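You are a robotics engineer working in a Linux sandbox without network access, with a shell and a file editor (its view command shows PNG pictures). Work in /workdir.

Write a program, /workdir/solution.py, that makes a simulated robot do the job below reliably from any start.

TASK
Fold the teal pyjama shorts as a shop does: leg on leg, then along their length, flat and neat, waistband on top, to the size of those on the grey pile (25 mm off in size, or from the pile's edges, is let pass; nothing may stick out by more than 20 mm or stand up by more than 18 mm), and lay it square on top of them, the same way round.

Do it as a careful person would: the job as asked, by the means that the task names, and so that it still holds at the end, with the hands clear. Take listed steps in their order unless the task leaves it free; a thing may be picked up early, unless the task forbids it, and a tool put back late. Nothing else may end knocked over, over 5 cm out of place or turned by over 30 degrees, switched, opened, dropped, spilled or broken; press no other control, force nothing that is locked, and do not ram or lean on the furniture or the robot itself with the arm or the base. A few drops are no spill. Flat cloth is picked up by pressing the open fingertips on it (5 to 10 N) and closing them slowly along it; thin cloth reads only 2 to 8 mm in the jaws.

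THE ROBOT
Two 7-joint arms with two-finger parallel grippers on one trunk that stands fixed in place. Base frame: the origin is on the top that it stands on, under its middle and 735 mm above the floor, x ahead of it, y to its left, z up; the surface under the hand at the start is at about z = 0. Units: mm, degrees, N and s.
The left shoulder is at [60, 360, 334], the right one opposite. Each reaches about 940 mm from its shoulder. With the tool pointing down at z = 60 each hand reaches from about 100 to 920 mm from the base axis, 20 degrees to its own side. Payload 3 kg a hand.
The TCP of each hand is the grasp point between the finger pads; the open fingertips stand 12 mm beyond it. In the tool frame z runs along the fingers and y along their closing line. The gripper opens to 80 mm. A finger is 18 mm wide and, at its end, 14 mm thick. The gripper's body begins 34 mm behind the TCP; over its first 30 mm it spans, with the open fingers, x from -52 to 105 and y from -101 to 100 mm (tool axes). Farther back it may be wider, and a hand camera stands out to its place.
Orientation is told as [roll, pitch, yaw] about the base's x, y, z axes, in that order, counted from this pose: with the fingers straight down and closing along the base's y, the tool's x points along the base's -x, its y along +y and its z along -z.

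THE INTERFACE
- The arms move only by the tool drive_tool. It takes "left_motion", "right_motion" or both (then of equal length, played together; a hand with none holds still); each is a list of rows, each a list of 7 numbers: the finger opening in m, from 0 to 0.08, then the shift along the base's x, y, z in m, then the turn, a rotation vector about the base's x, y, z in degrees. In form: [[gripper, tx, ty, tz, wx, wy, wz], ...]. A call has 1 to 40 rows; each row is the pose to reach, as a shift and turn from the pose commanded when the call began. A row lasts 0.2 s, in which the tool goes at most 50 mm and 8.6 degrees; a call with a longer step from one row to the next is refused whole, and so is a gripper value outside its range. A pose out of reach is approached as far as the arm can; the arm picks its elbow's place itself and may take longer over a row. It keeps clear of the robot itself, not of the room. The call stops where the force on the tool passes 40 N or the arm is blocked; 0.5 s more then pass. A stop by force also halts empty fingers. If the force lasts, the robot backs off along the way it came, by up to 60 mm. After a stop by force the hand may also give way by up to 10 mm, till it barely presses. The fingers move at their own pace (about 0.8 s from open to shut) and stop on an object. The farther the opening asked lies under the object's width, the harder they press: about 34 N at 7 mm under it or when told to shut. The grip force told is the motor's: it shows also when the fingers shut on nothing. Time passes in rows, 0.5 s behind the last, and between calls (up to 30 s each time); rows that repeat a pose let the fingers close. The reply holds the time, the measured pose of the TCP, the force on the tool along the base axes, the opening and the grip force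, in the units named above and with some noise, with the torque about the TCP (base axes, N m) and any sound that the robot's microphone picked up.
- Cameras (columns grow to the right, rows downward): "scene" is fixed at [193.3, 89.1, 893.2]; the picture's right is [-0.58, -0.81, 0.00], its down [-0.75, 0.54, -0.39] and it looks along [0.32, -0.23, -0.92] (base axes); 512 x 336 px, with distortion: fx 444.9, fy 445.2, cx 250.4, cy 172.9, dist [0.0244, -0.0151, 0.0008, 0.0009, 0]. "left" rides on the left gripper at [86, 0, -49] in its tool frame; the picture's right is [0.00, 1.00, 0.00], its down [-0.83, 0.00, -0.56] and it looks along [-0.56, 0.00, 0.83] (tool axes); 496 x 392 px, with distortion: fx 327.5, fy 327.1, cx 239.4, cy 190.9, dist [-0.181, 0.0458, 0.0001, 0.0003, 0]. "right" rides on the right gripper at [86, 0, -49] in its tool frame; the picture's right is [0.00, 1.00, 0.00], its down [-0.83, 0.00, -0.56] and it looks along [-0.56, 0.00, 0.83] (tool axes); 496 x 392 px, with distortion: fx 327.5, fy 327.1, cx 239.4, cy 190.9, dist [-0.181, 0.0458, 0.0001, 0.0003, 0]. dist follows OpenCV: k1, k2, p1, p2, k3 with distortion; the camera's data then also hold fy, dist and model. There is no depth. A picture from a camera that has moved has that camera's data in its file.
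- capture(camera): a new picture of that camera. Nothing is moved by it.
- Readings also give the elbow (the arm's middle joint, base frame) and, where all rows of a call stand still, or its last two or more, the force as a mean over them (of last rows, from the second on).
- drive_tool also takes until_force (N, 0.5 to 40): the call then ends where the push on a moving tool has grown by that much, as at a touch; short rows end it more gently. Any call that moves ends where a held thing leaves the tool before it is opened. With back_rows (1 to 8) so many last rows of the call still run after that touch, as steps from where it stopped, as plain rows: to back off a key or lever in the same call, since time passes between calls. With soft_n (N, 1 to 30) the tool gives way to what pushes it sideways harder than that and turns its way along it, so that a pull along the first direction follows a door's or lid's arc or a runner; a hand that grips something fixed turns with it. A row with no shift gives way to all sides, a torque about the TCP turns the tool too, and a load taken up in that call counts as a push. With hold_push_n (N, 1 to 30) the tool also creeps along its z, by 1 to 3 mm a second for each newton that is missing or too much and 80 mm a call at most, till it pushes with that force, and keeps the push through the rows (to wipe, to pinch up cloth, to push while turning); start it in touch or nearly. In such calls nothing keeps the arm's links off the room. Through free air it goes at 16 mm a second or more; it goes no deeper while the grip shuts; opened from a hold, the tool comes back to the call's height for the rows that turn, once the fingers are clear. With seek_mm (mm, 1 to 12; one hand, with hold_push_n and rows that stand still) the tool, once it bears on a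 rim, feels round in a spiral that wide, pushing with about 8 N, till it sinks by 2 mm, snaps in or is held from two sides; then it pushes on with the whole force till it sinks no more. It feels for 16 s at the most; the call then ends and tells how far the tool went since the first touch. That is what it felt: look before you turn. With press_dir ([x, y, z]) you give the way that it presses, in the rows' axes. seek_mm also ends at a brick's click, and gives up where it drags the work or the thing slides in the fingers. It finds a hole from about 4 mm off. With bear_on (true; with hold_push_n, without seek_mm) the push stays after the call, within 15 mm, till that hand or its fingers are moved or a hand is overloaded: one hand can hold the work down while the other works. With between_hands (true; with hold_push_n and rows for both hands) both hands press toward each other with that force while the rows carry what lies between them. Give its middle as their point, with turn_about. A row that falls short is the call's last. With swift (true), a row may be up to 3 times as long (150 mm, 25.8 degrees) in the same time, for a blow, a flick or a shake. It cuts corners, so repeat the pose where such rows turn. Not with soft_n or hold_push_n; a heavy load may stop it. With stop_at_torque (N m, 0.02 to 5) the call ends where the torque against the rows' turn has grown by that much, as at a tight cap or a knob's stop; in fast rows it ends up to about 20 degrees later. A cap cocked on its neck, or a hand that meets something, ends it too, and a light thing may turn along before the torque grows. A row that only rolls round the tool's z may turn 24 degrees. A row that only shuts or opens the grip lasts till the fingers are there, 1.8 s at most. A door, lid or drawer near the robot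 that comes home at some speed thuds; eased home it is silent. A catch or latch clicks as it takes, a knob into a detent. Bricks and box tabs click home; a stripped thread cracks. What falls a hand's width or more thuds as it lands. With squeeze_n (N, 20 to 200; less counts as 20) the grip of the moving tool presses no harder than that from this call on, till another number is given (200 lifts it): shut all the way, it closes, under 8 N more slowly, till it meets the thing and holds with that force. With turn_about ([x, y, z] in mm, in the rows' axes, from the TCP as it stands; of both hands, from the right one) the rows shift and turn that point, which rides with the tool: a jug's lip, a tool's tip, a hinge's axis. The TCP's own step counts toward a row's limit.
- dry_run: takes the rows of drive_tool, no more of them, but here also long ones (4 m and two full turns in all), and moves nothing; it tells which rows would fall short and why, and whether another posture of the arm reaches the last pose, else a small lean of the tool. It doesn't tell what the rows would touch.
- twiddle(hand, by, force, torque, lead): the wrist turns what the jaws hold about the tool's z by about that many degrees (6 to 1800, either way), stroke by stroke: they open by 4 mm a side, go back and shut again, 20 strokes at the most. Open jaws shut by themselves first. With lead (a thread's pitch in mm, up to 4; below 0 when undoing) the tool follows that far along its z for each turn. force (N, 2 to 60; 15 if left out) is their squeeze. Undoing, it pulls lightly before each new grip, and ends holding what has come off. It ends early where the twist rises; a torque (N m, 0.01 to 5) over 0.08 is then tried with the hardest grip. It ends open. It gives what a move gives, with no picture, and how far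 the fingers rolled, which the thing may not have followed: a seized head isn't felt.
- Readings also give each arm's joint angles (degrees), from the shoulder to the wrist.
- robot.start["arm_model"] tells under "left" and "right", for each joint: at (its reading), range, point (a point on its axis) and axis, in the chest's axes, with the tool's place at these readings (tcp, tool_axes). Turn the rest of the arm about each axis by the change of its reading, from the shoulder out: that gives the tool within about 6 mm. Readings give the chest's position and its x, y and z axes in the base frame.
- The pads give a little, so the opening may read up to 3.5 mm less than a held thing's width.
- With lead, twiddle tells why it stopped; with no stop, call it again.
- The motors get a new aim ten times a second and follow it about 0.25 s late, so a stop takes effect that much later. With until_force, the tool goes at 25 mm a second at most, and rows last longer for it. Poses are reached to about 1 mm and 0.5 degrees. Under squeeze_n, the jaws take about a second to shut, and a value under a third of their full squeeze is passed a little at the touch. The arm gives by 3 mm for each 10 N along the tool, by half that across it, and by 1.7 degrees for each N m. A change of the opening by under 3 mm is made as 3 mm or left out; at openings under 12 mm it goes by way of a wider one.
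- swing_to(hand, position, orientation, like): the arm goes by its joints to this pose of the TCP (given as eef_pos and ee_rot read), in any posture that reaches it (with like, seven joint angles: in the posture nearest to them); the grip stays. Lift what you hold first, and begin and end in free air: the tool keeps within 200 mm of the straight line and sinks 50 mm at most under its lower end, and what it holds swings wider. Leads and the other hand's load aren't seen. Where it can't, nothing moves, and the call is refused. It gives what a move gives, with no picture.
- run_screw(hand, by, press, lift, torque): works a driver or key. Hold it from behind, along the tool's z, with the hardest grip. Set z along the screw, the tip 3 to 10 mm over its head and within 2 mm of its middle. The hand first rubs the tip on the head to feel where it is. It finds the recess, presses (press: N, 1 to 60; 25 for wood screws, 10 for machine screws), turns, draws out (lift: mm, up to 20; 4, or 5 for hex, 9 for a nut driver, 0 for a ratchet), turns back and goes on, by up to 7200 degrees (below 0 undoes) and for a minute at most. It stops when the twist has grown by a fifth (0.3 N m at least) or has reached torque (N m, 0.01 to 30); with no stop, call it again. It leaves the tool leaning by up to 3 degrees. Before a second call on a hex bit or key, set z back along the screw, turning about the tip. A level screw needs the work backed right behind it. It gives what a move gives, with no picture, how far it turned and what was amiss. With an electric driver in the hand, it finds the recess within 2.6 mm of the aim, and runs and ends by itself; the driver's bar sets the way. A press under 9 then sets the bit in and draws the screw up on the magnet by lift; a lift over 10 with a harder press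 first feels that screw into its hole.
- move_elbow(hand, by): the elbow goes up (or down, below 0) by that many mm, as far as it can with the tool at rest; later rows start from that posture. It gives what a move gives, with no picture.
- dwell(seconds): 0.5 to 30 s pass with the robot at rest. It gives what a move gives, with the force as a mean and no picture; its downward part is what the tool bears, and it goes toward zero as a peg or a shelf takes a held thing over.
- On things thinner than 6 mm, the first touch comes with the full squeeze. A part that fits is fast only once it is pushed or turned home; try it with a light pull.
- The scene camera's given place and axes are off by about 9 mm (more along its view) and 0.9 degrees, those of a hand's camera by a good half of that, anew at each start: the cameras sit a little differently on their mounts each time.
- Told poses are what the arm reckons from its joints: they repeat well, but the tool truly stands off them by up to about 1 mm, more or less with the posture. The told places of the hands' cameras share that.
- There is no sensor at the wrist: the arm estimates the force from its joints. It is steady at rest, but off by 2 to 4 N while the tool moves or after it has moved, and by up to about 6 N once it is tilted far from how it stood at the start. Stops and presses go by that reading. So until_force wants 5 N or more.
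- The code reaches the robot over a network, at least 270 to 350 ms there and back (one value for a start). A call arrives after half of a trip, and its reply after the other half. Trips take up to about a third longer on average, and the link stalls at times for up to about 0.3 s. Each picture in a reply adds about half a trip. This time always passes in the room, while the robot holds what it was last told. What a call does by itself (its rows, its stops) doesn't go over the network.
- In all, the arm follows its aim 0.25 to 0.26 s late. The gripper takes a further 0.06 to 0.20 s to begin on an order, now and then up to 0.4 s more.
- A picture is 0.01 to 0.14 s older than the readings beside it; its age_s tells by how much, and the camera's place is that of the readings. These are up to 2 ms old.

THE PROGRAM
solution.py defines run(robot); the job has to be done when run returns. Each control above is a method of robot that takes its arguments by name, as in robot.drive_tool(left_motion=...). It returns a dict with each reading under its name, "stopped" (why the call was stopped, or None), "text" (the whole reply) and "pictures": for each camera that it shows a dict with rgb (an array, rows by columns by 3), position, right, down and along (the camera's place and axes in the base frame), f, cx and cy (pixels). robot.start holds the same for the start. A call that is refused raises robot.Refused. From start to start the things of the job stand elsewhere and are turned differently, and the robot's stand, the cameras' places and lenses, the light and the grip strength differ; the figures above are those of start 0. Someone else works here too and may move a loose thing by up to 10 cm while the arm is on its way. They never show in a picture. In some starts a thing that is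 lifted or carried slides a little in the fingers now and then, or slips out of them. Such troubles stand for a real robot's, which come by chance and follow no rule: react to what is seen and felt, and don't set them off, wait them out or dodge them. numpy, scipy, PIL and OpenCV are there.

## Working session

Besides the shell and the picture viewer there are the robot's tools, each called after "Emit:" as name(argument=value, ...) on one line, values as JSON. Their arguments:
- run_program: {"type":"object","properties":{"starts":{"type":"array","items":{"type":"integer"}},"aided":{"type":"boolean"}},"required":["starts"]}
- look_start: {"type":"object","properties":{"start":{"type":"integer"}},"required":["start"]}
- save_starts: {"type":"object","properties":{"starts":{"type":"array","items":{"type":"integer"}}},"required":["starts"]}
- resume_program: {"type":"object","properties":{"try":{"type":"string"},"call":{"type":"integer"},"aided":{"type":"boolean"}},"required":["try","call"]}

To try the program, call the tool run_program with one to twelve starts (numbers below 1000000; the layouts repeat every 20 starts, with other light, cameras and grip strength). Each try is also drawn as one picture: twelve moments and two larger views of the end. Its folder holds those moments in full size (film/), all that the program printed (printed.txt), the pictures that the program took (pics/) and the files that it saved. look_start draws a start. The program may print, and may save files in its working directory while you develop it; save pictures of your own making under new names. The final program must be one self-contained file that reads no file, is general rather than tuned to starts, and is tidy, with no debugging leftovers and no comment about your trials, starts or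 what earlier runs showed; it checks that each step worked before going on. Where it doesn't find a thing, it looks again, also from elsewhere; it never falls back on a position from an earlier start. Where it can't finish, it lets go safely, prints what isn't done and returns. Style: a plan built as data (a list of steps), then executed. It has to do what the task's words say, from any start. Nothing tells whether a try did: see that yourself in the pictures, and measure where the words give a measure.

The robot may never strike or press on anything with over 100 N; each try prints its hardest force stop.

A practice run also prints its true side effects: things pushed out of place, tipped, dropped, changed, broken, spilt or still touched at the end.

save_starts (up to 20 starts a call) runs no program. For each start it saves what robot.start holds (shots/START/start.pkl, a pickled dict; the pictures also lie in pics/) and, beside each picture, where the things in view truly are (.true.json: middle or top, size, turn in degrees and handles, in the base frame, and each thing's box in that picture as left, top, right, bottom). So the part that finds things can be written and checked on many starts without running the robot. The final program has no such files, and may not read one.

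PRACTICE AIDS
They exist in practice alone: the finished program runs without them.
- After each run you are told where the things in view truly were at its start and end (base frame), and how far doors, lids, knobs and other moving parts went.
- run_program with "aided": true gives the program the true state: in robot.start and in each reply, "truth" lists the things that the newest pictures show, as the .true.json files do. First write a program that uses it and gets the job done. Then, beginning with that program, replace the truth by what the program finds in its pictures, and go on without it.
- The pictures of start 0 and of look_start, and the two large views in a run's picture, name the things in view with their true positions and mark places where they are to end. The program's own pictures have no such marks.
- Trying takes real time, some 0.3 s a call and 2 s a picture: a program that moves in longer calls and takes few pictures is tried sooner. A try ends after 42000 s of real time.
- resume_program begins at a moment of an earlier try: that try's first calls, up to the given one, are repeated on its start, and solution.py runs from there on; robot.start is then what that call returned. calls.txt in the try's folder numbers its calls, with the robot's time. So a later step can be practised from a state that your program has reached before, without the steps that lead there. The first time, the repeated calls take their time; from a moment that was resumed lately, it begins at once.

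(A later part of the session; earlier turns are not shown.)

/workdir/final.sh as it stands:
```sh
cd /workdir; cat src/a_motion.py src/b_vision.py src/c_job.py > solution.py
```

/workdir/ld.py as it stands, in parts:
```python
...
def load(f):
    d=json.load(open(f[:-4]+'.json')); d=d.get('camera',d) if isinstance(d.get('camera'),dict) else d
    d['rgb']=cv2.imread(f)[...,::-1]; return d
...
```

```bash
cd /workdir && cp solution.py src/solution_069.py && python3 fin2.py 069 "{114:((532,526,92),(533,526,92))}"; cmp solution.py runs/069_start126/solution.py && echo same; grep -nE "open\(|pickle|truth|TODO|debug" solution.py; python3 - <<'E'
import ast,re
s=open('/workdir/solution.py').read(); t=ast.parse(s)
names=[n.name for n in ast.walk(t) if isinstance(n,(ast.FunctionDef,ast.ClassDef))]+[x.id for n in t.body if isinstance(n,ast.Assign) for x in n.targets]+[(a.asname or a.name) for n in t.body if isinstance(n,(ast.Import,ast.ImportFrom)) for a in n.names]
print('unused:',[n for n in names if len(re.findall(r'\b'+n+r'\b',s))<2])
E
```

```text
112 size [277. 313.] edges [0. 7.] [11. -9.] dsize [ 10. -16.] out 12 yaw -0.7
113 size [276. 311.] edges [-5.  2.] [  4. -11.] dsize [  9. -13.] out 16 yaw 2.1
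114 size [276. 313.] edges [5. 3.] [12. -4.] dsize [ 7. -6.] out 13 yaw 0.2
115 size [275. 311.] edges [ 3. -1.] [ 17. -22.] dsize [ 14. -21.] out 19 yaw -0.7
116 size [277. 310.] edges [-0.  7.] [ 8. -2.] dsize [ 8. -9.] out 11 yaw -1.3
117 size [277. 313.] edges [1. 5.] [ 14. -14.] dsize [ 13. -19.] out 15 yaw -0.7
118 size [277. 312.] edges [-1.  5.] [  8. -10.] dsize [  9. -16.] out 9 yaw -1.3
119 size [277. 311.] edges [-1. 10.] [4. 2.] dsize [ 6. -7.] out 13 yaw -1.7
120 size [276. 311.] edges [-3. 10.] [7. 0.] dsize [ 10. -10.] out 10 yaw -1.6
121 size [277. 310.] edges [-1.  4.] [10. -7.] dsize [ 11. -11.] out 10 yaw -0.0
122 size [277. 313.] edges [1. 2.] [ 9. -5.] dsize [ 8. -7.] out 11 yaw -0.9
126 size [276. 313.] edges [1. 1.] [ 15. -12.] dsize [ 13. -13.] out 15 yaw 0.6
same
unused: ['run']
```

View /workdir/pics/m.png

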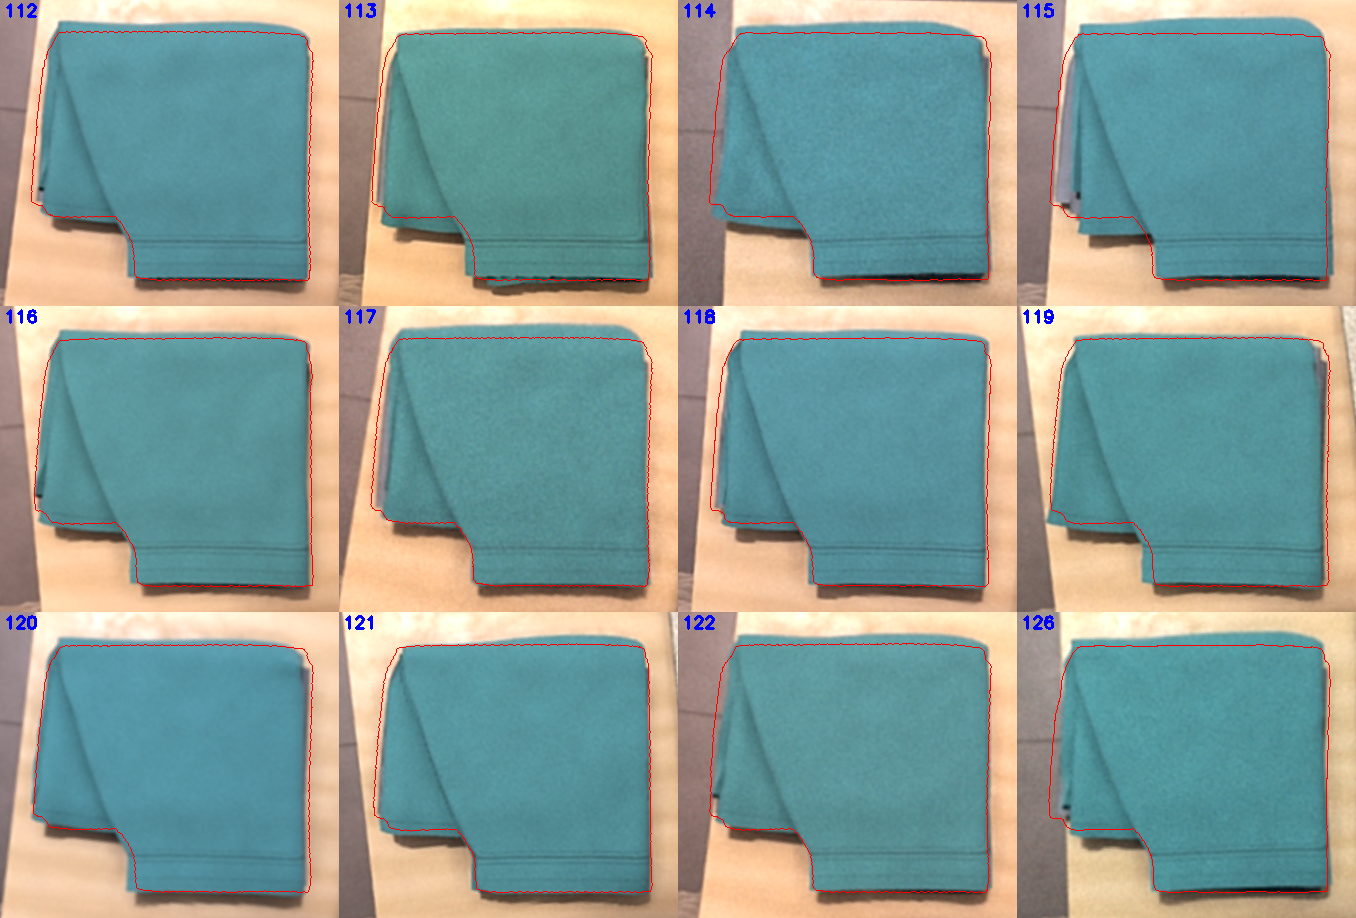

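View /workdir/pics/m2.png

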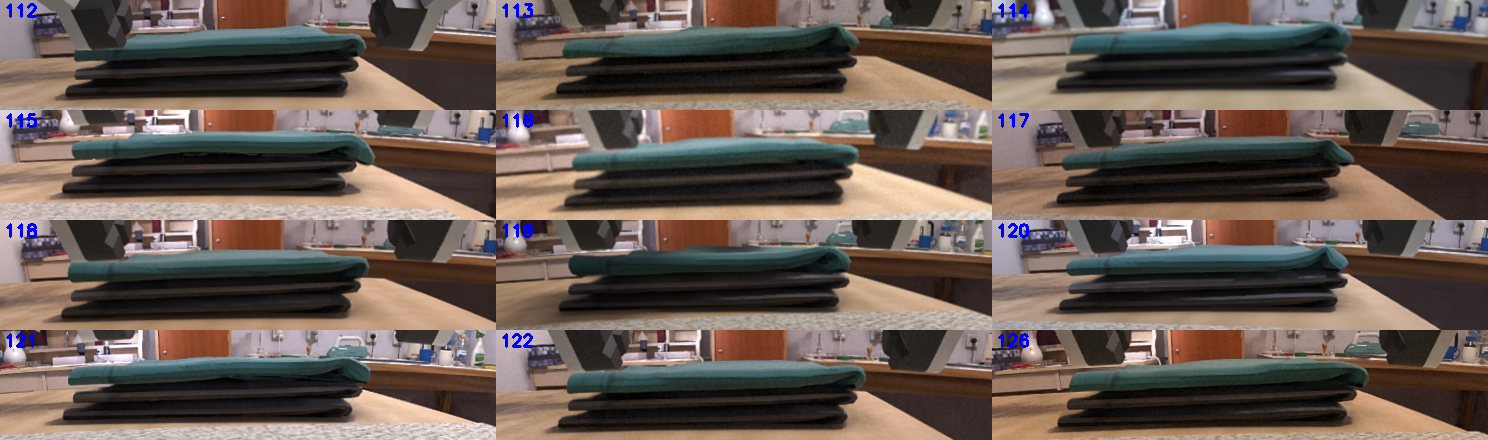

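```bash
cd /workdir && python3 - <<'E'
import glob
for d in ['061_start101','061_start102','069_start120','069_start116','069_start112','069_start114','069_start115','069_start117','069_start121','069_start122','069_start126']:
    L=[l.split() for l in open('runs/'+d+'/calls.txt') if l[0].isdigit()]
    t=0; o=[]
    for l in L:
        dt=float(l[1])-t; t=float(l[1]); n=l[3]
        if n=='dry_run': continue
        o.append({'drive_tool':'%.1f'%dt,'capture':'C%s'%l[0],'dwell':'DW%s'%l[0],'move_elbow':'E','swing_to':'S'}[n])
    print(d,' '.join(o[12:]),'\n')
E
```

```text
061_start101 C15 2.1 C18 2.2 1.9 4.0 1.5 4.4 2.8 C28 C29 2.4 3.1 7.1 1.6 2.6 1.5 1.5 2.4 2.7 3.4 2.7 C45 C46 1.6 2.3 1.9 2.8 1.6 1.5 2.5 6.5 2.1 1.7 1.6 3.7 1.4 S 1.6 3.0 2.1 1.9 3.8 1.7 1.8 2.1 1.9 4.2 1.5 2.7 C78 3.1 C81 2.6 C84 2.9 2.7 C89 C90 1.7 2.2 3.8 1.6 1.5 2.6 5.4 1.7 1.4 2.3 C101 3.8 5.7 DW106 5.9 1.5 1.6 1.7 1.4 2.5 2.4 3.2 E C117 3.9 2.4 2.2 2.4 2.3 2.2 2.2 2.4 3.0 2.4 2.5 3.2 2.3 2.4 2.2 2.2 4.3 2.3 2.2 2.3 3.1 2.3 2.8 3.2 2.3 2.3 2.3 2.3 2.7 2.5 3.0 1.7 2.5 1.3 C184 1.3 C186 2.0 3.3 C190 

061_start102 C15 2.1 C18 3.1 1.9 3.9 2.2 4.5 3.0 C28 C29 1.7 2.9 6.0 1.6 2.1 2.3 1.5 2.5 3.5 4.0 2.6 C45 C46 1.8 2.1 2.2 8.2 1.6 2.5 6.8 1.7 1.7 1.7 3.7 1.4 3.1 3.4 2.1 2.0 4.9 1.5 1.8 2.1 1.8 4.4 1.5 2.7 E C79 3.1 C82 3.0 C85 3.2 2.8 C90 C91 1.7 2.2 3.8 1.1 2.1 2.5 4.8 1.8 1.4 2.4 C102 3.9 E 5.7 DW110 6.0 1.9 1.7 1.9 1.5 2.6 2.6 2.9 C120 3.9 2.3 2.3 2.2 2.4 2.3 2.3 2.3 3.2 2.3 2.4 2.2 2.5 2.4 2.5 2.3 4.5 2.3 2.2 3.1 2.4 2.5 2.4 3.3 2.3 2.5 2.2 2.3 2.4 2.7 2.7 2.3 2.6 1.4 C187 1.3 C189 1.9 3.2 C193 

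069_start120 C15 3.0 1.9 3.9 1.5 4.5 3.0 C25 C26 1.9 3.0 9.5 2.2 2.1 1.5 2.2 2.4 2.8 3.3 2.8 C41 C42 1.6 2.5 2.4 3.5 1.5 2.5 5.8 1.7 1.8 3.4 3.7 1.6 3.3 3.2 2.1 1.9 4.7 1.5 1.7 2.1 1.9 4.5 1.4 2.7 E C73 3.2 C76 2.8 C79 3.4 2.8 C84 C85 1.6 2.3 3.9 1.1 1.5 2.5 4.8 6.5 1.5 2.3 C96 3.9 E 5.9 DW102 7.4 2.1 1.8 1.7 1.5 2.5 2.6 3.0 E C113 3.9 2.3 3.1 3.0 2.4 2.3 2.4 2.3 3.1 2.3 2.4 2.3 2.4 2.3 2.4 2.4 4.3 2.4 2.4 2.3 2.3 2.3 2.4 3.3 2.3 2.3 2.4 2.4 2.5 2.7 2.6 2.3 3.3 2.0 C180 1.3 C182 1.9 3.9 C186 

069_start116 C15 2.0 C18 2.2 1.8 4.1 2.1 4.4 2.9 C28 C29 2.3 2.7 5.8 1.8 2.0 1.4 1.5 2.4 2.6 3.2 4.1 C47 C48 1.5 2.4 2.2 8.2 1.6 2.5 5.4 1.6 1.7 1.6 4.4 1.4 3.2 3.4 2.8 1.8 3.9 1.4 1.6 2.0 1.9 4.2 1.4 2.6 E C79 3.1 C82 2.9 C85 3.4 2.8 C90 C91 1.6 2.0 3.9 1.0 1.4 2.4 5.0 1.8 1.4 2.2 C102 3.8 6.9 DW107 7.4 1.6 1.9 1.6 1.5 2.4 2.6 3.3 E C118 3.8 2.3 2.2 2.2 2.3 2.2 2.4 2.2 3.1 2.2 2.2 2.2 2.2 2.2 2.2 2.3 4.3 3.0 2.2 3.0 2.3 2.2 5.0 3.3 2.2 2.2 2.2 2.3 2.4 2.6 2.7 1.5 3.1 2.1 C185 1.3 C187 1.8 3.2 C191 

069_start112 C15 2.3 1.9 4.2 1.5 5.0 2.3 C25 C26 1.7 3.1 5.9 6.3 2.1 1.4 1.5 2.5 2.7 3.5 2.7 C41 C42 1.7 2.2 2.2 3.4 1.5 1.5 2.6 5.5 1.7 1.7 1.7 4.5 1.6 3.3 3.9 2.1 1.8 3.9 1.6 1.7 2.0 1.9 4.3 1.4 3.5 C73 3.1 C76 2.8 C79 3.4 2.7 C84 C85 1.8 2.4 1.8 2.4 1.1 1.4 2.6 4.9 1.7 1.5 2.4 C97 4.7 5.5 DW103 7.4 1.5 1.7 1.9 2.1 2.4 2.5 2.8 C113 3.9 3.0 2.3 2.3 2.2 2.4 2.4 2.3 3.9 2.4 3.0 2.4 2.2 2.4 2.3 2.3 4.2 2.2 2.3 2.3 2.3 2.3 2.2 3.3 2.3 2.3 2.3 2.3 2.7 2.6 2.7 1.5 2.5 1.3 C180 1.2 C182 1.8 3.9 C186 

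069_start114 C15 2.1 C18 3.1 1.9 4.4 1.6 5.3 2.3 C28 C29 1.7 3.1 5.9 1.7 1.3 2.2 1.4 1.5 2.5 3.4 4.1 2.6 C45 C46 1.7 2.1 2.5 3.3 1.5 2.5 5.5 1.7 1.7 1.7 3.7 1.4 3.2 3.1 2.1 1.9 4.3 1.5 1.7 2.1 1.9 4.3 1.5 2.7 C76 3.1 C79 2.8 C82 2.8 2.7 C87 C88 1.6 1.8 3.9 1.1 1.6 2.5 5.1 6.3 1.5 2.5 C99 3.9 5.7 DW108 7.5 1.5 1.7 2.2 1.5 2.4 2.6 3.4 C118 3.8 2.4 2.4 2.3 2.3 2.3 2.3 2.3 3.8 2.4 2.3 3.0 2.3 2.3 2.5 2.5 4.3 2.2 2.5 2.3 2.3 2.3 2.3 3.3 2.3 2.3 2.3 2.3 2.5 2.5 2.6 2.3 2.9 1.5 C185 1.4 C187 1.9 3.2 C191 

069_start115 C15 2.4 2.0 4.3 2.3 4.5 2.2 C25 C26 2.5 3.0 5.9 1.8 2.1 1.5 1.5 2.7 3.4 4.1 2.8 C41 C42 1.8 2.3 2.3 3.5 1.7 1.7 2.5 5.5 2.4 1.7 1.7 3.6 2.0 S 1.6 3.2 2.2 1.9 4.0 1.5 1.7 2.1 2.0 4.3 1.5 2.8 C76 3.1 C79 3.2 C82 3.8 2.9 C87 C88 1.7 1.7 4.1 1.3 1.5 2.5 5.1 6.5 1.4 2.5 C99 3.9 5.5 DW104 7.6 1.5 1.7 1.7 1.5 2.7 2.6 3.3 C114 4.4 2.3 2.3 2.3 2.3 2.3 2.3 2.4 3.0 2.2 2.3 2.3 2.3 2.4 2.3 2.4 4.3 2.3 2.3 2.4 2.3 2.3 2.3 3.3 2.5 2.5 2.5 2.3 2.6 2.6 2.8 2.3 2.6 1.3 C181 1.3 C183 1.9 3.8 C187 

069_start117 C15 2.3 1.9 3.8 1.5 5.5 3.0 C25 C26 2.4 3.0 7.5 11.2 2.0 1.5 1.5 2.5 2.8 3.5 2.7 C41 C42 1.6 2.4 2.6 3.4 1.6 2.4 5.5 1.7 1.7 1.7 3.9 1.4 3.3 3.1 2.1 1.9 4.7 1.6 1.7 2.1 1.8 4.3 1.5 2.7 C72 3.2 C75 3.5 C78 2.9 2.7 C83 C84 1.6 1.8 4.1 1.1 2.3 2.2 4.9 1.7 1.5 2.3 C95 3.9 5.7 DW100 7.5 1.5 1.7 1.6 1.5 2.7 2.4 2.9 C110 3.9 2.3 2.4 2.3 2.3 2.3 2.3 2.4 3.1 2.2 2.3 3.0 2.3 2.2 2.3 2.3 4.4 2.3 2.4 2.4 2.4 2.4 2.3 3.3 2.2 2.4 2.2 2.3 2.6 2.5 3.0 1.5 2.4 1.3 C177 1.5 C179 1.9 3.6 C183 

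069_start121 C15 2.1 C18 2.4 1.8 4.1 2.2 4.5 2.8 C28 C29 1.6 2.9 7.2 1.7 2.1 2.1 1.4 2.5 2.6 3.3 4.0 C45 C46 1.7 2.5 2.3 3.3 1.5 1.6 2.4 6.4 1.7 1.6 1.7 3.7 1.5 S 1.6 3.1 2.1 2.0 3.8 1.6 1.6 2.1 1.9 4.2 1.5 2.9 C78 3.0 C81 3.2 C84 4.1 2.7 C89 C90 1.7 1.8 8.4 1.6 1.5 2.6 5.5 1.7 1.5 2.3 C101 3.9 5.9 DW106 7.5 1.5 1.7 1.6 1.6 2.5 2.5 3.3 E C117 3.8 2.3 2.3 2.5 2.4 2.3 2.3 2.5 3.2 2.3 2.3 2.3 2.4 2.3 2.2 2.4 4.3 2.5 2.3 2.3 2.3 2.4 2.8 3.2 2.3 2.2 2.2 2.3 2.5 2.5 3.3 1.6 2.3 1.3 C184 1.3 C186 1.8 3.2 C190 

069_start122 C15 2.4 2.0 4.2 1.6 5.0 3.1 C25 C26 1.8 3.1 6.1 6.7 2.1 2.2 1.5 2.5 2.7 3.5 2.5 C42 C43 1.7 2.2 1.9 8.0 1.5 2.5 6.7 2.6 2.3 1.6 3.8 1.4 3.1 3.3 2.1 1.9 4.9 1.8 1.9 2.1 1.9 4.3 1.5 2.7 E C76 3.2 C79 2.8 C82 3.8 2.7 C87 C88 1.6 2.4 3.8 1.1 1.5 2.4 7.4 1.7 2.0 2.4 C99 3.8 E 5.7 DW107 7.5 1.5 1.7 1.8 1.5 2.6 2.5 3.0 E C118 4.0 2.3 2.4 2.3 2.5 2.3 2.4 2.4 3.1 2.3 2.3 2.3 2.3 2.3 2.3 2.4 4.3 2.4 2.3 2.3 2.3 2.2 2.3 3.3 2.2 2.3 2.3 2.3 2.4 2.5 2.5 2.3 2.7 1.3 C185 1.4 C187 2.1 3.2 C191 

069_start126 C15 2.2 1.9 3.7 1.5 4.4 2.9 C25 C26 1.6 2.8 9.0 1.8 2.8 1.4 1.4 2.5 2.6 3.2 2.7 C41 C42 1.6 2.1 2.4 3.2 1.5 1.6 2.5 5.6 1.7 1.0 1.1 4.2 1.5 S 1.6 3.1 2.1 1.8 3.8 1.5 1.7 2.1 1.8 4.2 1.6 2.6 C81 3.0 C84 3.2 C87 2.9 2.6 C92 C93 1.5 2.3 1.5 2.7 1.0 2.7 2.5 8.3 1.7 1.4 2.2 C105 3.8 5.7 DW110 7.4 1.4 1.7 1.6 1.5 2.4 2.6 3.1 C120 3.9 2.4 2.3 2.2 2.3 2.2 2.2 2.2 3.0 2.3 2.2 2.3 2.2 2.2 2.2 2.4 4.2 2.2 2.2 2.3 2.2 2.3 2.9 3.3 2.4 2.4 2.3 2.2 2.5 2.4 2.7 2.4 2.4 1.2 C187 1.2 C189 1.8 4.0 C193 
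```

```bash
cd /workdir && printf 'def run(robot):\n    s = robot.start\n    print(s["stopped"], s["right_eef_pos"], s["right_contact_force"])\n' > solution.py
```

```text
(no output)
```

Emit:
resume_program(try="069_start114", call=90)

```text
start 114: the program ran to its end; ended at 159 s after 0 calls; force stops 1, the hardest at 40 N; side effects: pressing board is still touched; pyjama shorts is still touched; picture: runs/070_start114/film.png
truly, at the start (base frame, mm): teal pyjama shorts middle [443.0, -54.0, 10.0], its own corners (two of the hem, then the upper outer ends) [[661.0, -386.0, 13.0], [700.0, 248.0, 13.0], [214.0, 159.0, 14.0], [190.0, -234.0, 18.0]], the middle of its top edge [201.0, -39.0, 9.0], 100% lying open; pressing board middle [441.0, -54.0, 4.0], turned 86.0 degrees; folded grey shorts middle [532.0, 526.0, 24.0], turned 92.0 degrees; folded grey shorts middle [540.0, 527.0, 8.0], turned 90.0 degrees
truly, at the end (base frame, mm): teal pyjama shorts middle [450.0, 96.0, 13.0], its own corners (two of the hem, then the upper outer ends) [[684.0, 262.0, 35.0], [675.0, 256.0, 8.0], [229.0, 166.0, 9.0], [210.0, 157.0, 15.0]], the middle of its top edge [208.0, -29.0, 18.0], 50% lying open; pressing board middle [441.0, -54.0, 4.0], turned 86.0 degrees; folded grey shorts middle [540.0, 527.0, 8.0], turned 90.0 degrees; folded grey shorts middle [532.0, 526.0, 24.0], turned 92.0 degrees
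stopped in row 5 (right hand): the force on the tool passed its limit at 40 N (the readings are from after the stop); the commanded pose is now the measured one [453.6, -28.4, 24.5] [1.8, 1.4, 2.1]
```

```bash
cd /workdir && sh final.sh && cmp solution.py src/solution_069.py && echo restored
```

```text
restored
```

Emit:
run_program(starts=[123,124,125,127,128,129,130,131,135,137,146,155])

```text
start 123: the program ran to its end; ended at 381 s after 232 calls; force stops 0; side effects: none; picture: runs/071_start123/film.png
truly, at the start (base frame, mm): teal pyjama shorts middle [416.0, -34.0, 10.0], its own corners (two of the hem, then the upper outer ends) [[656.0, -350.0, 13.0], [652.0, 284.0, 13.0], [173.0, 163.0, 14.0], [176.0, -231.0, 18.0]], the middle of its top edge [174.0, -36.0, 9.0], 100% lying open; pressing board middle [414.0, -34.0, 4.0], turned 90.0 degrees; folded grey shorts middle [467.0, 507.0, 24.0], turned 98.0 degrees; folded grey shorts middle [473.0, 504.0, 8.0], turned 96.0 degrees
truly, at the end (base frame, mm): teal pyjama shorts middle [490.0, 485.0, 40.0], its own corners (two of the hem, then the upper outer ends) [[401.0, 629.0, 33.0], [380.0, 624.0, 48.0], [329.0, 523.0, 34.0], [331.0, 525.0, 48.0]], the middle of its top edge [358.0, 330.0, 43.0], 32% lying open; folded grey shorts middle [467.0, 507.0, 24.0], turned 98.0 degrees; folded grey shorts middle [473.0, 504.0, 8.0], turned 96.0 degrees; pressing board middle [414.0, -34.0, 4.0], turned 90.0 degrees
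The highest place stands up by 21 mm.
Stopped: part of the shorts still stands up. Not done: make sure that they lie flat; make sure that they lie square.

start 124: the program ran to its end; ended at 305 s after 183 calls; force stops 1, the hardest at 40 N; side effects: none; picture: runs/071_start124/film.png
truly, at the start (base frame, mm): teal pyjama shorts middle [428.0, -50.0, 10.0], its own corners (two of the hem, then the upper outer ends) [[658.0, -372.0, 13.0], [673.0, 262.0, 13.0], [191.0, 154.0, 14.0], [182.0, -239.0, 18.0]], the middle of its top edge [186.0, -44.0, 9.0], 100% lying open; pressing board middle [426.0, -50.0, 4.0], turned 89.0 degrees; folded grey shorts middle [517.0, 492.0, 24.0], turned 89.0 degrees; folded grey shorts middle [526.0, 491.0, 8.0], turned 86.0 degrees
truly, at the end (base frame, mm): teal pyjama shorts middle [531.0, 470.0, 40.0], its own corners (two of the hem, then the upper outer ends) [[467.0, 619.0, 33.0], [452.0, 638.0, 36.0], [382.0, 534.0, 33.0], [384.0, 533.0, 47.0]], the middle of its top edge [378.0, 337.0, 41.0], 32% lying open; pressing board middle [426.0, -50.0, 4.0], turned 89.0 degrees; folded grey shorts middle [517.0, 492.0, 24.0], turned 89.0 degrees; folded grey shorts middle [526.0, 491.0, 8.0], turned 86.0 degrees
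The highest place stands up by 7 mm.
Off the pile's near, right, far and left edge: 1, 2, 13, -8 mm. Off its length and width: 12, -10 mm. Sticking out: 14 mm.
The shorts lie folded on the pile.

start 125: the program ran to its end; ended at 317 s after 189 calls; force stops 0; side effects: none; picture: runs/071_start125/film.png
truly, at the start (base frame, mm): teal pyjama shorts middle [468.0, -31.0, 10.0], its own corners (two of the hem, then the upper outer ends) [[708.0, -347.0, 13.0], [704.0, 287.0, 13.0], [226.0, 166.0, 14.0], [228.0, -227.0, 18.0]], the middle of its top edge [226.0, -32.0, 9.0], 100% lying open; pressing board middle [466.0, -31.0, 4.0], turned 90.0 degrees
truly, at the end (base frame, mm): teal pyjama shorts middle [535.0, 492.0, 40.0], its own corners (two of the hem, then the upper outer ends) [[473.0, 637.0, 33.0], [438.0, 650.0, 43.0], [370.0, 531.0, 35.0], [380.0, 546.0, 43.0]], the middle of its top edge [394.0, 349.0, 47.0], 32% lying open; pressing board middle [466.0, -31.0, 4.0], turned 90.0 degrees; folded grey shorts middle [514.0, 519.0, 24.0], turned 94.0 degrees; folded grey shorts middle [521.0, 519.0, 8.0], turned 92.0 degrees
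The highest place stands up by 11 mm.
Off the pile's near, right, far and left edge: -3, -5, 15, -21 mm. Off its length and width: 17, -16 mm. Sticking out: 15 mm.
The shorts lie folded on the pile.

start 127: the program ran to its end; ended at 314 s after 187 calls; force stops 0; side effects: none; picture: runs/071_start127/film.png
truly, at the start (base frame, mm): teal pyjama shorts middle [422.0, -32.0, 10.0], its own corners (two of the hem, then the upper outer ends) [[659.0, -350.0, 13.0], [662.0, 285.0, 13.0], [182.0, 168.0, 14.0], [181.0, -226.0, 18.0]], the middle of its top edge [181.0, -31.0, 9.0], 100% lying open; folded grey shorts middle [493.0, 493.0, 24.0], turned 91.0 degrees; folded grey shorts middle [501.0, 496.0, 8.0], turned 89.0 degrees; pressing board middle [421.0, -32.0, 4.0], turned 90.0 degrees
truly, at the end (base frame, mm): teal pyjama shorts middle [516.0, 471.0, 40.0], its own corners (two of the hem, then the upper outer ends) [[446.0, 629.0, 34.0], [423.0, 618.0, 43.0], [359.0, 526.0, 34.0], [361.0, 526.0, 49.0]], the middle of its top edge [365.0, 330.0, 43.0], 32% lying open; pressing board middle [421.0, -32.0, 4.0], turned 90.0 degrees; folded grey shorts middle [493.0, 493.0, 24.0], turned 91.0 degrees; folded grey shorts middle [501.0, 496.0, 8.0], turned 89.0 degrees
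The highest place stands up by 6 mm.
Off the pile's near, right, far and left edge: 2, -3, 14, -11 mm. Off its length and width: 12, -8 mm. Sticking out: 14 mm.
The shorts lie folded on the pile.

start 128: the program ran to its end; ended at 321 s after 185 calls; force stops 0; side effects: none; picture: runs/071_start128/film.png
truly, at the start (base frame, mm): teal pyjama shorts middle [431.0, -106.0, 10.0], its own corners (two of the hem, then the upper outer ends) [[663.0, -428.0, 13.0], [676.0, 206.0, 13.0], [194.0, 97.0, 14.0], [187.0, -296.0, 18.0]], the middle of its top edge [190.0, -102.0, 9.0], 100% lying open; pressing board middle [430.0, -106.0, 4.0], turned 89.0 degrees; folded grey shorts middle [518.0, 451.0, 24.0], turned 89.0 degrees; folded grey shorts middle [526.0, 450.0, 8.0], turned 86.0 degrees
truly, at the end (base frame, mm): teal pyjama shorts middle [534.0, 431.0, 40.0], its own corners (two of the hem, then the upper outer ends) [[482.0, 583.0, 34.0], [461.0, 599.0, 48.0], [384.0, 488.0, 34.0], [388.0, 497.0, 43.0]], the middle of its top edge [383.0, 301.0, 45.0], 32% lying open; pressing board middle [430.0, -106.0, 4.0], turned 89.0 degrees; folded grey shorts middle [518.0, 451.0, 24.0], turned 89.0 degrees; folded grey shorts middle [526.0, 450.0, 8.0], turned 86.0 degrees
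The highest place stands up by 4 mm.
Off the pile's near, right, far and left edge: 2, 5, 7, -4 mm. Off its length and width: 5, -9 mm. Sticking out: 11 mm.
The shorts lie folded on the pile.

start 129: the program ran to its end; ended at 321 s after 186 calls; force stops 1, the hardest at 40 N; side effects: none; picture: runs/071_start129/film.png
truly, at the start (base frame, mm): teal pyjama shorts middle [437.0, -50.0, 10.0], its own corners (two of the hem, then the upper outer ends) [[679.0, -364.0, 13.0], [671.0, 270.0, 13.0], [193.0, 146.0, 14.0], [199.0, -248.0, 18.0]], the middle of its top edge [195.0, -53.0, 9.0], 100% lying open; pressing board middle [435.0, -50.0, 4.0], turned 91.0 degrees; folded grey shorts middle [502.0, 503.0, 24.0], turned 98.0 degrees; folded grey shorts middle [508.0, 500.0, 8.0], turned 96.0 degrees
truly, at the end (base frame, mm): teal pyjama shorts middle [521.0, 482.0, 40.0], its own corners (two of the hem, then the upper outer ends) [[444.0, 639.0, 34.0], [416.0, 632.0, 40.0], [364.0, 517.0, 34.0], [363.0, 523.0, 46.0]], the middle of its top edge [391.0, 329.0, 44.0], 32% lying open; pressing board middle [435.0, -50.0, 4.0], turned 91.0 degrees; folded grey shorts middle [502.0, 503.0, 24.0], turned 98.0 degrees; folded grey shorts middle [508.0, 500.0, 8.0], turned 96.0 degrees
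The highest place stands up by 10 mm.
Off the pile's near, right, far and left edge: 1, 3, 6, -10 mm. Off its length and width: 5, -13 mm. Sticking out: 10 mm.
The shorts lie folded on the pile.

start 130: the program ran to its end; ended at 330 s after 186 calls; force stops 0; side effects: none; picture: runs/071_start130/film.png
truly, at the start (base frame, mm): teal pyjama shorts middle [469.0, -49.0, 10.0], its own corners (two of the hem, then the upper outer ends) [[707.0, -367.0, 13.0], [708.0, 268.0, 13.0], [228.0, 150.0, 14.0], [228.0, -243.0, 18.0]], the middle of its top edge [227.0, -48.0, 9.0], 100% lying open; folded grey shorts middle [504.0, 504.0, 24.0], turned 101.0 degrees; folded grey shorts middle [510.0, 500.0, 8.0], turned 98.0 degrees; pressing board middle [467.0, -49.0, 4.0], turned 90.0 degrees
truly, at the end (base frame, mm): teal pyjama shorts middle [529.0, 481.0, 41.0], its own corners (two of the hem, then the upper outer ends) [[447.0, 625.0, 34.0], [415.0, 623.0, 42.0], [363.0, 505.0, 34.0], [370.0, 511.0, 45.0]], the middle of its top edge [406.0, 318.0, 46.0], 32% lying open; pressing board middle [467.0, -49.0, 4.0], turned 90.0 degrees; folded grey shorts middle [504.0, 504.0, 24.0], turned 101.0 degrees; folded grey shorts middle [510.0, 500.0, 8.0], turned 98.0 degrees
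The highest place stands up by 9 mm.
Off the pile's near, right, far and left edge: 0, -4, 14, -20 mm. Off its length and width: 14, -16 mm. Sticking out: 15 mm.
The shorts lie folded on the pile.

start 131: the program ran to its end; ended at 318 s after 186 calls; force stops 0; side effects: none; picture: runs/071_start131/film.png
truly, at the start (base frame, mm): teal pyjama shorts middle [463.0, -47.0, 10.0], its own corners (two of the hem, then the upper outer ends) [[711.0, -357.0, 13.0], [691.0, 277.0, 13.0], [215.0, 144.0, 14.0], [228.0, -250.0, 18.0]], the middle of its top edge [221.0, -55.0, 9.0], 100% lying open
truly, at the end (base frame, mm): teal pyjama shorts middle [532.0, 488.0, 40.0], its own corners (two of the hem, then the upper outer ends) [[485.0, 640.0, 33.0], [464.0, 662.0, 43.0], [376.0, 549.0, 34.0], [388.0, 560.0, 43.0]], the middle of its top edge [374.0, 363.0, 45.0], 32% lying open; pressing board middle [461.0, -47.0, 4.0], turned 92.0 degrees; folded grey shorts middle [517.0, 510.0, 24.0], turned 87.0 degrees; folded grey shorts middle [525.0, 507.0, 8.0], turned 84.0 degrees
The highest place stands up by 10 mm.
Off the pile's near, right, far and left edge: -4, 3, 13, -5 mm. Off its length and width: 16, -8 mm. Sticking out: 13 mm.
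The shorts lie folded on the pile.

start 135: the program ran to its end; ended at 321 s after 190 calls; force stops 1, the hardest at 40 N; side effects: none; picture: runs/071_start135/film.png
truly, at the start (base frame, mm): teal pyjama shorts middle [424.0, -37.0, 10.0], its own corners (two of the hem, then the upper outer ends) [[662.0, -354.0, 13.0], [662.0, 280.0, 13.0], [182.0, 161.0, 14.0], [183.0, -232.0, 18.0]], the middle of its top edge [182.0, -37.0, 9.0], 100% lying open; pressing board middle [422.0, -37.0, 4.0], turned 90.0 degrees; folded grey shorts middle [483.0, 513.0, 24.0], turned 94.0 degrees; folded grey shorts middle [490.0, 513.0, 8.0], turned 92.0 degrees
truly, at the end (base frame, mm): teal pyjama shorts middle [496.0, 493.0, 41.0], its own corners (two of the hem, then the upper outer ends) [[432.0, 645.0, 33.0], [408.0, 654.0, 44.0], [332.0, 534.0, 34.0], [345.0, 547.0, 42.0]], the middle of its top edge [355.0, 350.0, 45.0], 33% lying open; pressing board middle [422.0, -37.0, 4.0], turned 90.0 degrees; folded grey shorts middle [483.0, 513.0, 24.0], turned 94.0 degrees; folded grey shorts middle [490.0, 513.0, 8.0], turned 92.0 degrees
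The highest place stands up by 7 mm.
Off the pile's near, right, far and left edge: -9, 5, 7, -8 mm. Off its length and width: 16, -13 mm. Sticking out: 14 mm.
The shorts lie folded on the pile.

start 137: the program ran to its end; ended at 308 s after 184 calls; force stops 0; side effects: none; picture: runs/071_start137/film.png
truly, at the start (base frame, mm): teal pyjama shorts middle [453.0, -67.0, 10.0], its own corners (two of the hem, then the upper outer ends) [[672.0, -398.0, 13.0], [708.0, 236.0, 13.0], [223.0, 145.0, 14.0], [201.0, -248.0, 18.0]], the middle of its top edge [211.0, -54.0, 9.0], 100% lying open; pressing board middle [451.0, -67.0, 4.0], turned 87.0 degrees; folded grey shorts middle [490.0, 498.0, 24.0], turned 100.0 degrees; folded grey shorts middle [496.0, 494.0, 8.0], turned 97.0 degrees
truly, at the end (base frame, mm): teal pyjama shorts middle [511.0, 483.0, 40.0], its own corners (two of the hem, then the upper outer ends) [[426.0, 619.0, 34.0], [406.0, 625.0, 51.0], [350.0, 518.0, 34.0], [351.0, 520.0, 46.0]], the middle of its top edge [379.0, 326.0, 42.0], 32% lying open; pressing board middle [451.0, -67.0, 4.0], turned 87.0 degrees; folded grey shorts middle [490.0, 498.0, 24.0], turned 100.0 degrees; folded grey shorts middle [496.0, 494.0, 8.0], turned 97.0 degrees
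The highest place stands up by 10 mm.
Off the pile's near, right, far and left edge: -1, 7, 10, -11 mm. Off its length and width: 11, -18 mm. Sticking out: 10 mm.
The shorts lie folded on the pile.

start 146: the program ran to its end; ended at 331 s after 191 calls; force stops 0; side effects: none; picture: runs/071_start146/film.png
truly, at the start (base frame, mm): teal pyjama shorts middle [462.0, -20.0, 10.0], its own corners (two of the hem, then the upper outer ends) [[700.0, -337.0, 13.0], [700.0, 297.0, 13.0], [220.0, 178.0, 14.0], [221.0, -215.0, 18.0]], the middle of its top edge [220.0, -20.0, 9.0], 100% lying open; pressing board middle [460.0, -20.0, 4.0], turned 90.0 degrees
truly, at the end (base frame, mm): teal pyjama shorts middle [512.0, 499.0, 40.0], its own corners (two of the hem, then the upper outer ends) [[445.0, 646.0, 33.0], [440.0, 666.0, 37.0], [360.0, 563.0, 34.0], [370.0, 570.0, 48.0]], the middle of its top edge [357.0, 373.0, 45.0], 31% lying open; pressing board middle [460.0, -20.0, 4.0], turned 90.0 degrees; folded grey shorts middle [496.0, 523.0, 24.0], turned 89.0 degrees; folded grey shorts middle [504.0, 523.0, 8.0], turned 87.0 degrees
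The highest place stands up by 8 mm.
Off the pile's near, right, far and left edge: 0, 4, 10, -14 mm. Off its length and width: 10, -19 mm. Sticking out: 12 mm.
The shorts lie folded on the pile.

start 155: the program ran to its end; ended at 318 s after 186 calls; force stops 1, the hardest at 40 N; side effects: none; picture: runs/071_start155/film.png
truly, at the start (base frame, mm): teal pyjama shorts middle [424.0, -37.0, 10.0], its own corners (two of the hem, then the upper outer ends) [[662.0, -354.0, 13.0], [662.0, 280.0, 13.0], [182.0, 161.0, 14.0], [183.0, -232.0, 18.0]], the middle of its top edge [182.0, -37.0, 9.0], 100% lying open; folded grey shorts middle [483.0, 513.0, 24.0], turned 94.0 degrees; folded grey shorts middle [490.0, 513.0, 8.0], turned 92.0 degrees; pressing board middle [422.0, -37.0, 4.0], turned 90.0 degrees
truly, at the end (base frame, mm): teal pyjama shorts middle [504.0, 491.0, 40.0], its own corners (two of the hem, then the upper outer ends) [[438.0, 645.0, 33.0], [405.0, 646.0, 43.0], [349.0, 534.0, 34.0], [347.0, 543.0, 48.0]], the middle of its top edge [362.0, 348.0, 45.0], 32% lying open; pressing board middle [422.0, -37.0, 4.0], turned 90.0 degrees; folded grey shorts middle [483.0, 513.0, 24.0], turned 94.0 degrees; folded grey shorts middle [490.0, 513.0, 8.0], turned 92.0 degrees
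The highest place stands up by 5 mm.
Off the pile's near, right, far and left edge: 2, 2, 14, -16 mm. Off its length and width: 11, -18 mm. Sticking out: 14 mm.
The shorts lie folded on the pile.
```

```bash
cd /workdir && python3 fin2.py 071; cmp solution.py runs/071_start155/solution.py && echo same
```

```text
123 size [277. 313.] edges [-1.  3.] [ 10. -21.] dsize [ 11. -24.] out 12 yaw -1.0
124 size [275. 309.] edges [-1.  2.] [12. -9.] dsize [ 13. -12.] out 14 yaw -0.4
125 size [277. 314.] edges [-3. -4.] [ 15. -21.] dsize [ 17. -17.] out 15 yaw 2.1
127 size [275. 310.] edges [ 2. -0.] [ 14. -12.] dsize [ 12. -12.] out 15 yaw -0.7
128 size [277. 310.] edges [3. 4.] [ 6. -5.] dsize [ 3. -9.] out 11 yaw -0.4
129 size [277. 313.] edges [1. 4.] [  7. -10.] dsize [  5. -14.] out 10 yaw -0.9
130 size [277. 313.] edges [ 1. -4.] [ 15. -20.] dsize [ 14. -15.] out 15 yaw 0.6
131 size [276. 312.] edges [-4.  3.] [13. -5.] dsize [16. -8.] out 13 yaw 2.2
135 size [276. 311.] edges [-10.   5.] [ 7. -9.] dsize [ 16. -14.] out 14 yaw 2.9
137 size [278. 313.] edges [0. 8.] [ 10. -11.] dsize [ 10. -19.] out 11 yaw -0.9
146 size [276. 313.] edges [0. 5.] [ 11. -13.] dsize [ 11. -18.] out 12 yaw -0.5
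155 size [276. 311.] edges [2. 1.] [ 15. -17.] dsize [ 13. -18.] out 15 yaw -0.7
same
```

View /workdir/pics/m.png

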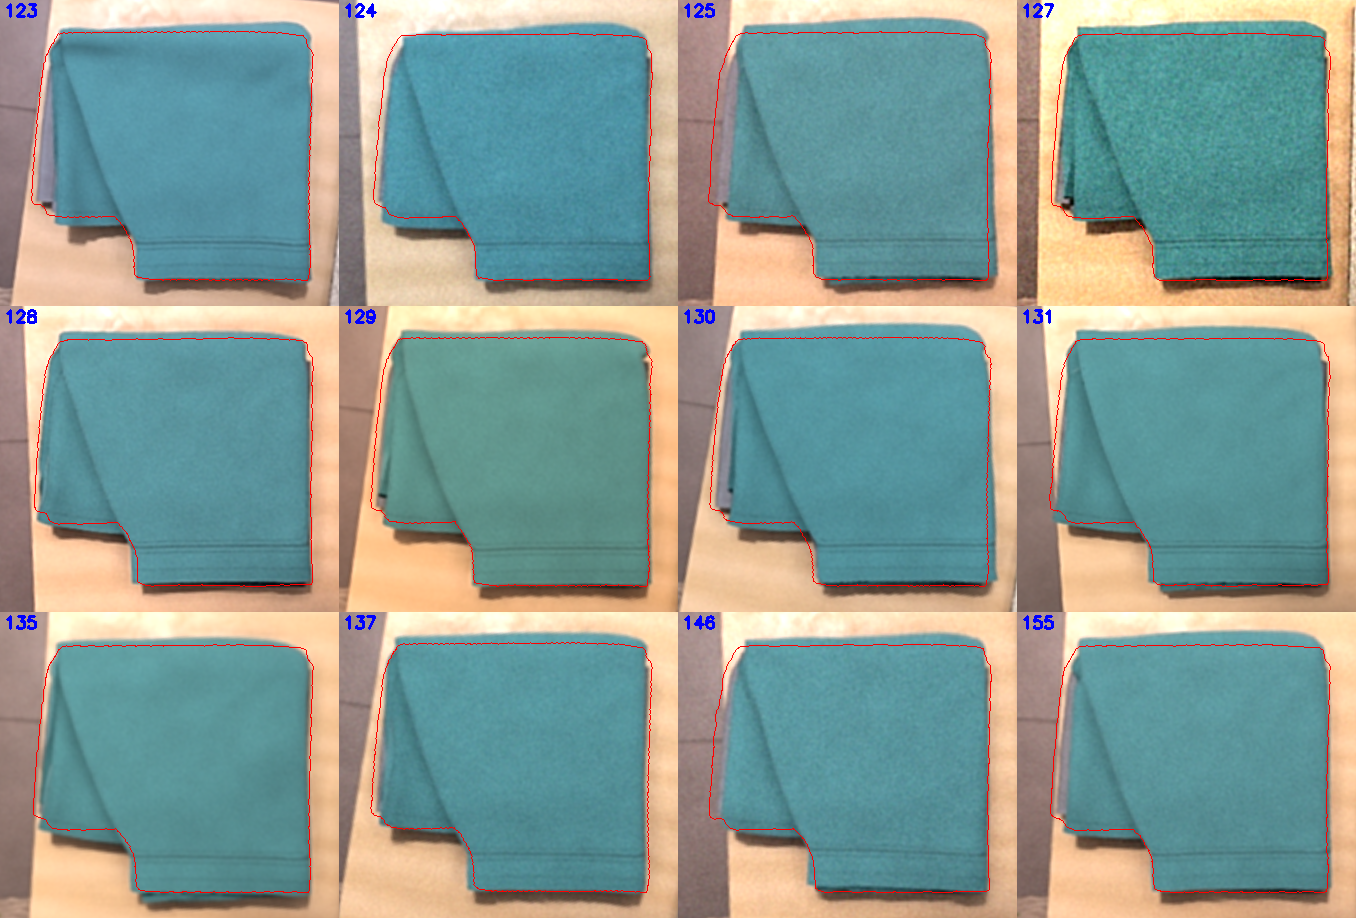

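View /workdir/pics/m2.png

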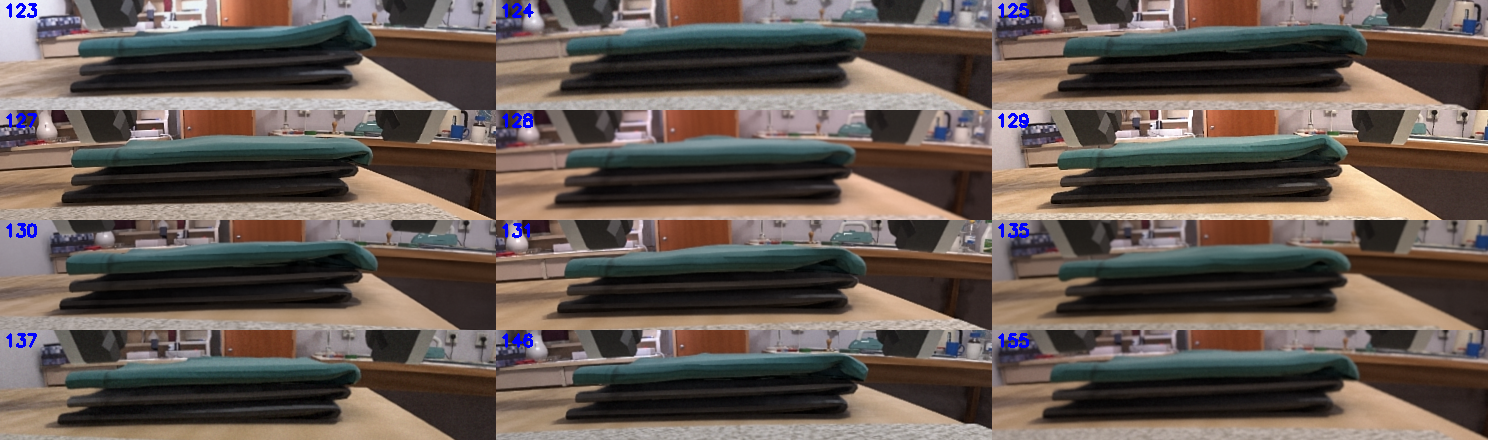

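```bash
cd /workdir && cat > tv.py <<'E'
import numpy as np,sys,json,glob
def grey(n):
    for f in glob.glob(f'shots/{n%20}/pics/*.true.json')+glob.glob(f'shots/{n%20}/*.true.json'):
        T=json.load(open(f)); T=T if isinstance(T,list) else T.get('things',T.get('truth'))
        for t in T:
            if 'grey' in t['name'] and t['centre'][2]>15: return t
P={0:(507,490,97),1:(482,442,85),2:(494,517,98),3:(467,507,98),4:(517,492,89),5:(514,519,94),6:(496,523,89),7:(493,493,91),8:(518,451,89),9:(502,503,98),10:(504,504,101),11:(517,510,87),12:(509,495,97),13:(458,459,95),14:(532,526,92),15:(483,513,94),16:(456,402,86),17:(490,498,100),18:(448,497,95),19:(465,494,84)}
def show(name,txt):
    R=[]
    for l in txt.split(';'):
        n,*a=map(int,l.split()); x,y,w=P[n%20]; w=np.radians(w-90); d=np.reshape(a,(-1,2))-[x,y]
        v=d@[-np.sin(w),np.cos(w)]; R.append((n,v[:2].max()-158,v[2]+158))
    R=np.array(R); print(name,' '.join('%d:%.0f/%.0f'%tuple(r) for r in R),'| left %.1f+-%.1f neck %.1f+-%.1f'%(R[:,1].mean(),R[:,1].std(),R[:,2].mean(),R[:,2].std()))
if __name__=='__main__':
    print(grey(0))
    show('061','100 429 632 420 630 390 321;101 453 582 435 587 334 294;102 435 651 414 652 389 336;103 406 654 384 642 355 338;104 476 627 461 647 375 348;105 468 653 442 658 395 353;106 460 677 440 678 355 375;107 435 624 429 648 366 332;108 485 587 459 600 382 301;109 423 624 415 635 392 328;110 435 636 415 649 396 332;111 486 669 464 660 374 368')
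    show('069','112 454 633 432 630 394 329;113 392 587 376 593 338 298;114 485 653 465 676 412 366;115 439 639 392 627 365 342;116 431 550 406 552 308 259;117 435 620 409 626 382 319;118 393 635 372 631 323 334;119 425 644 418 654 313 363;120 451 635 436 636 387 325;121 436 565 431 593 328 301;122 443 659 420 654 384 344;126 455 663 428 657 364 369')
    show('071','123 401 629 380 624 358 330;124 467 619 452 638 378 337;125 473 637 438 650 394 349;127 446 629 423 618 365 330;128 482 583 461 599 383 301;129 444 639 416 632 391 329;130 447 625 415 623 406 318;131 485 640 464 662 374 363;135 432 645 408 654 355 350;137 426 619 406 625 379 326;146 445 646 440 666 357 373;155 438 645 405 646 362 348')
E
python3 tv.py
```

```text
{'name': 'folded grey shorts', 'centre': [507.0, 490.0, 24.0], 'size': [317.0, 278.0, 16.0], 'yaw': 97.0, 'tilt': 0, 'foot_top_z': [16.0, 32.0], 'box': [-18, 237, 82, 348]}
061 100:-8/5 101:-18/-2 102:-13/-7 103:-4/6 104:-4/12 105:-14/1 106:-4/8 107:-2/-1 108:-10/6 109:-15/0 110:1/10 111:-1/9 | left -7.6+-6.0 neck 3.7+-5.3
069 112:-14/7 113:-17/8 114:-6/2 115:-29/-4 116:-12/5 117:-18/0 118:-16/7 119:-4/12 120:-4/9 121:-12/4 122:-10/2 126:-19/2 | left -13.5+-6.9 neck 4.5+-4.2
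071 123:-28/-2 124:-13/1 125:-22/-3 127:-21/-3 128:-11/6 129:-15/1 130:-24/-6 131:-9/4 135:-12/4 137:-18/8 146:-16/6 155:-20/2 | left -17.5+-5.5 neck 1.4+-4.0
```

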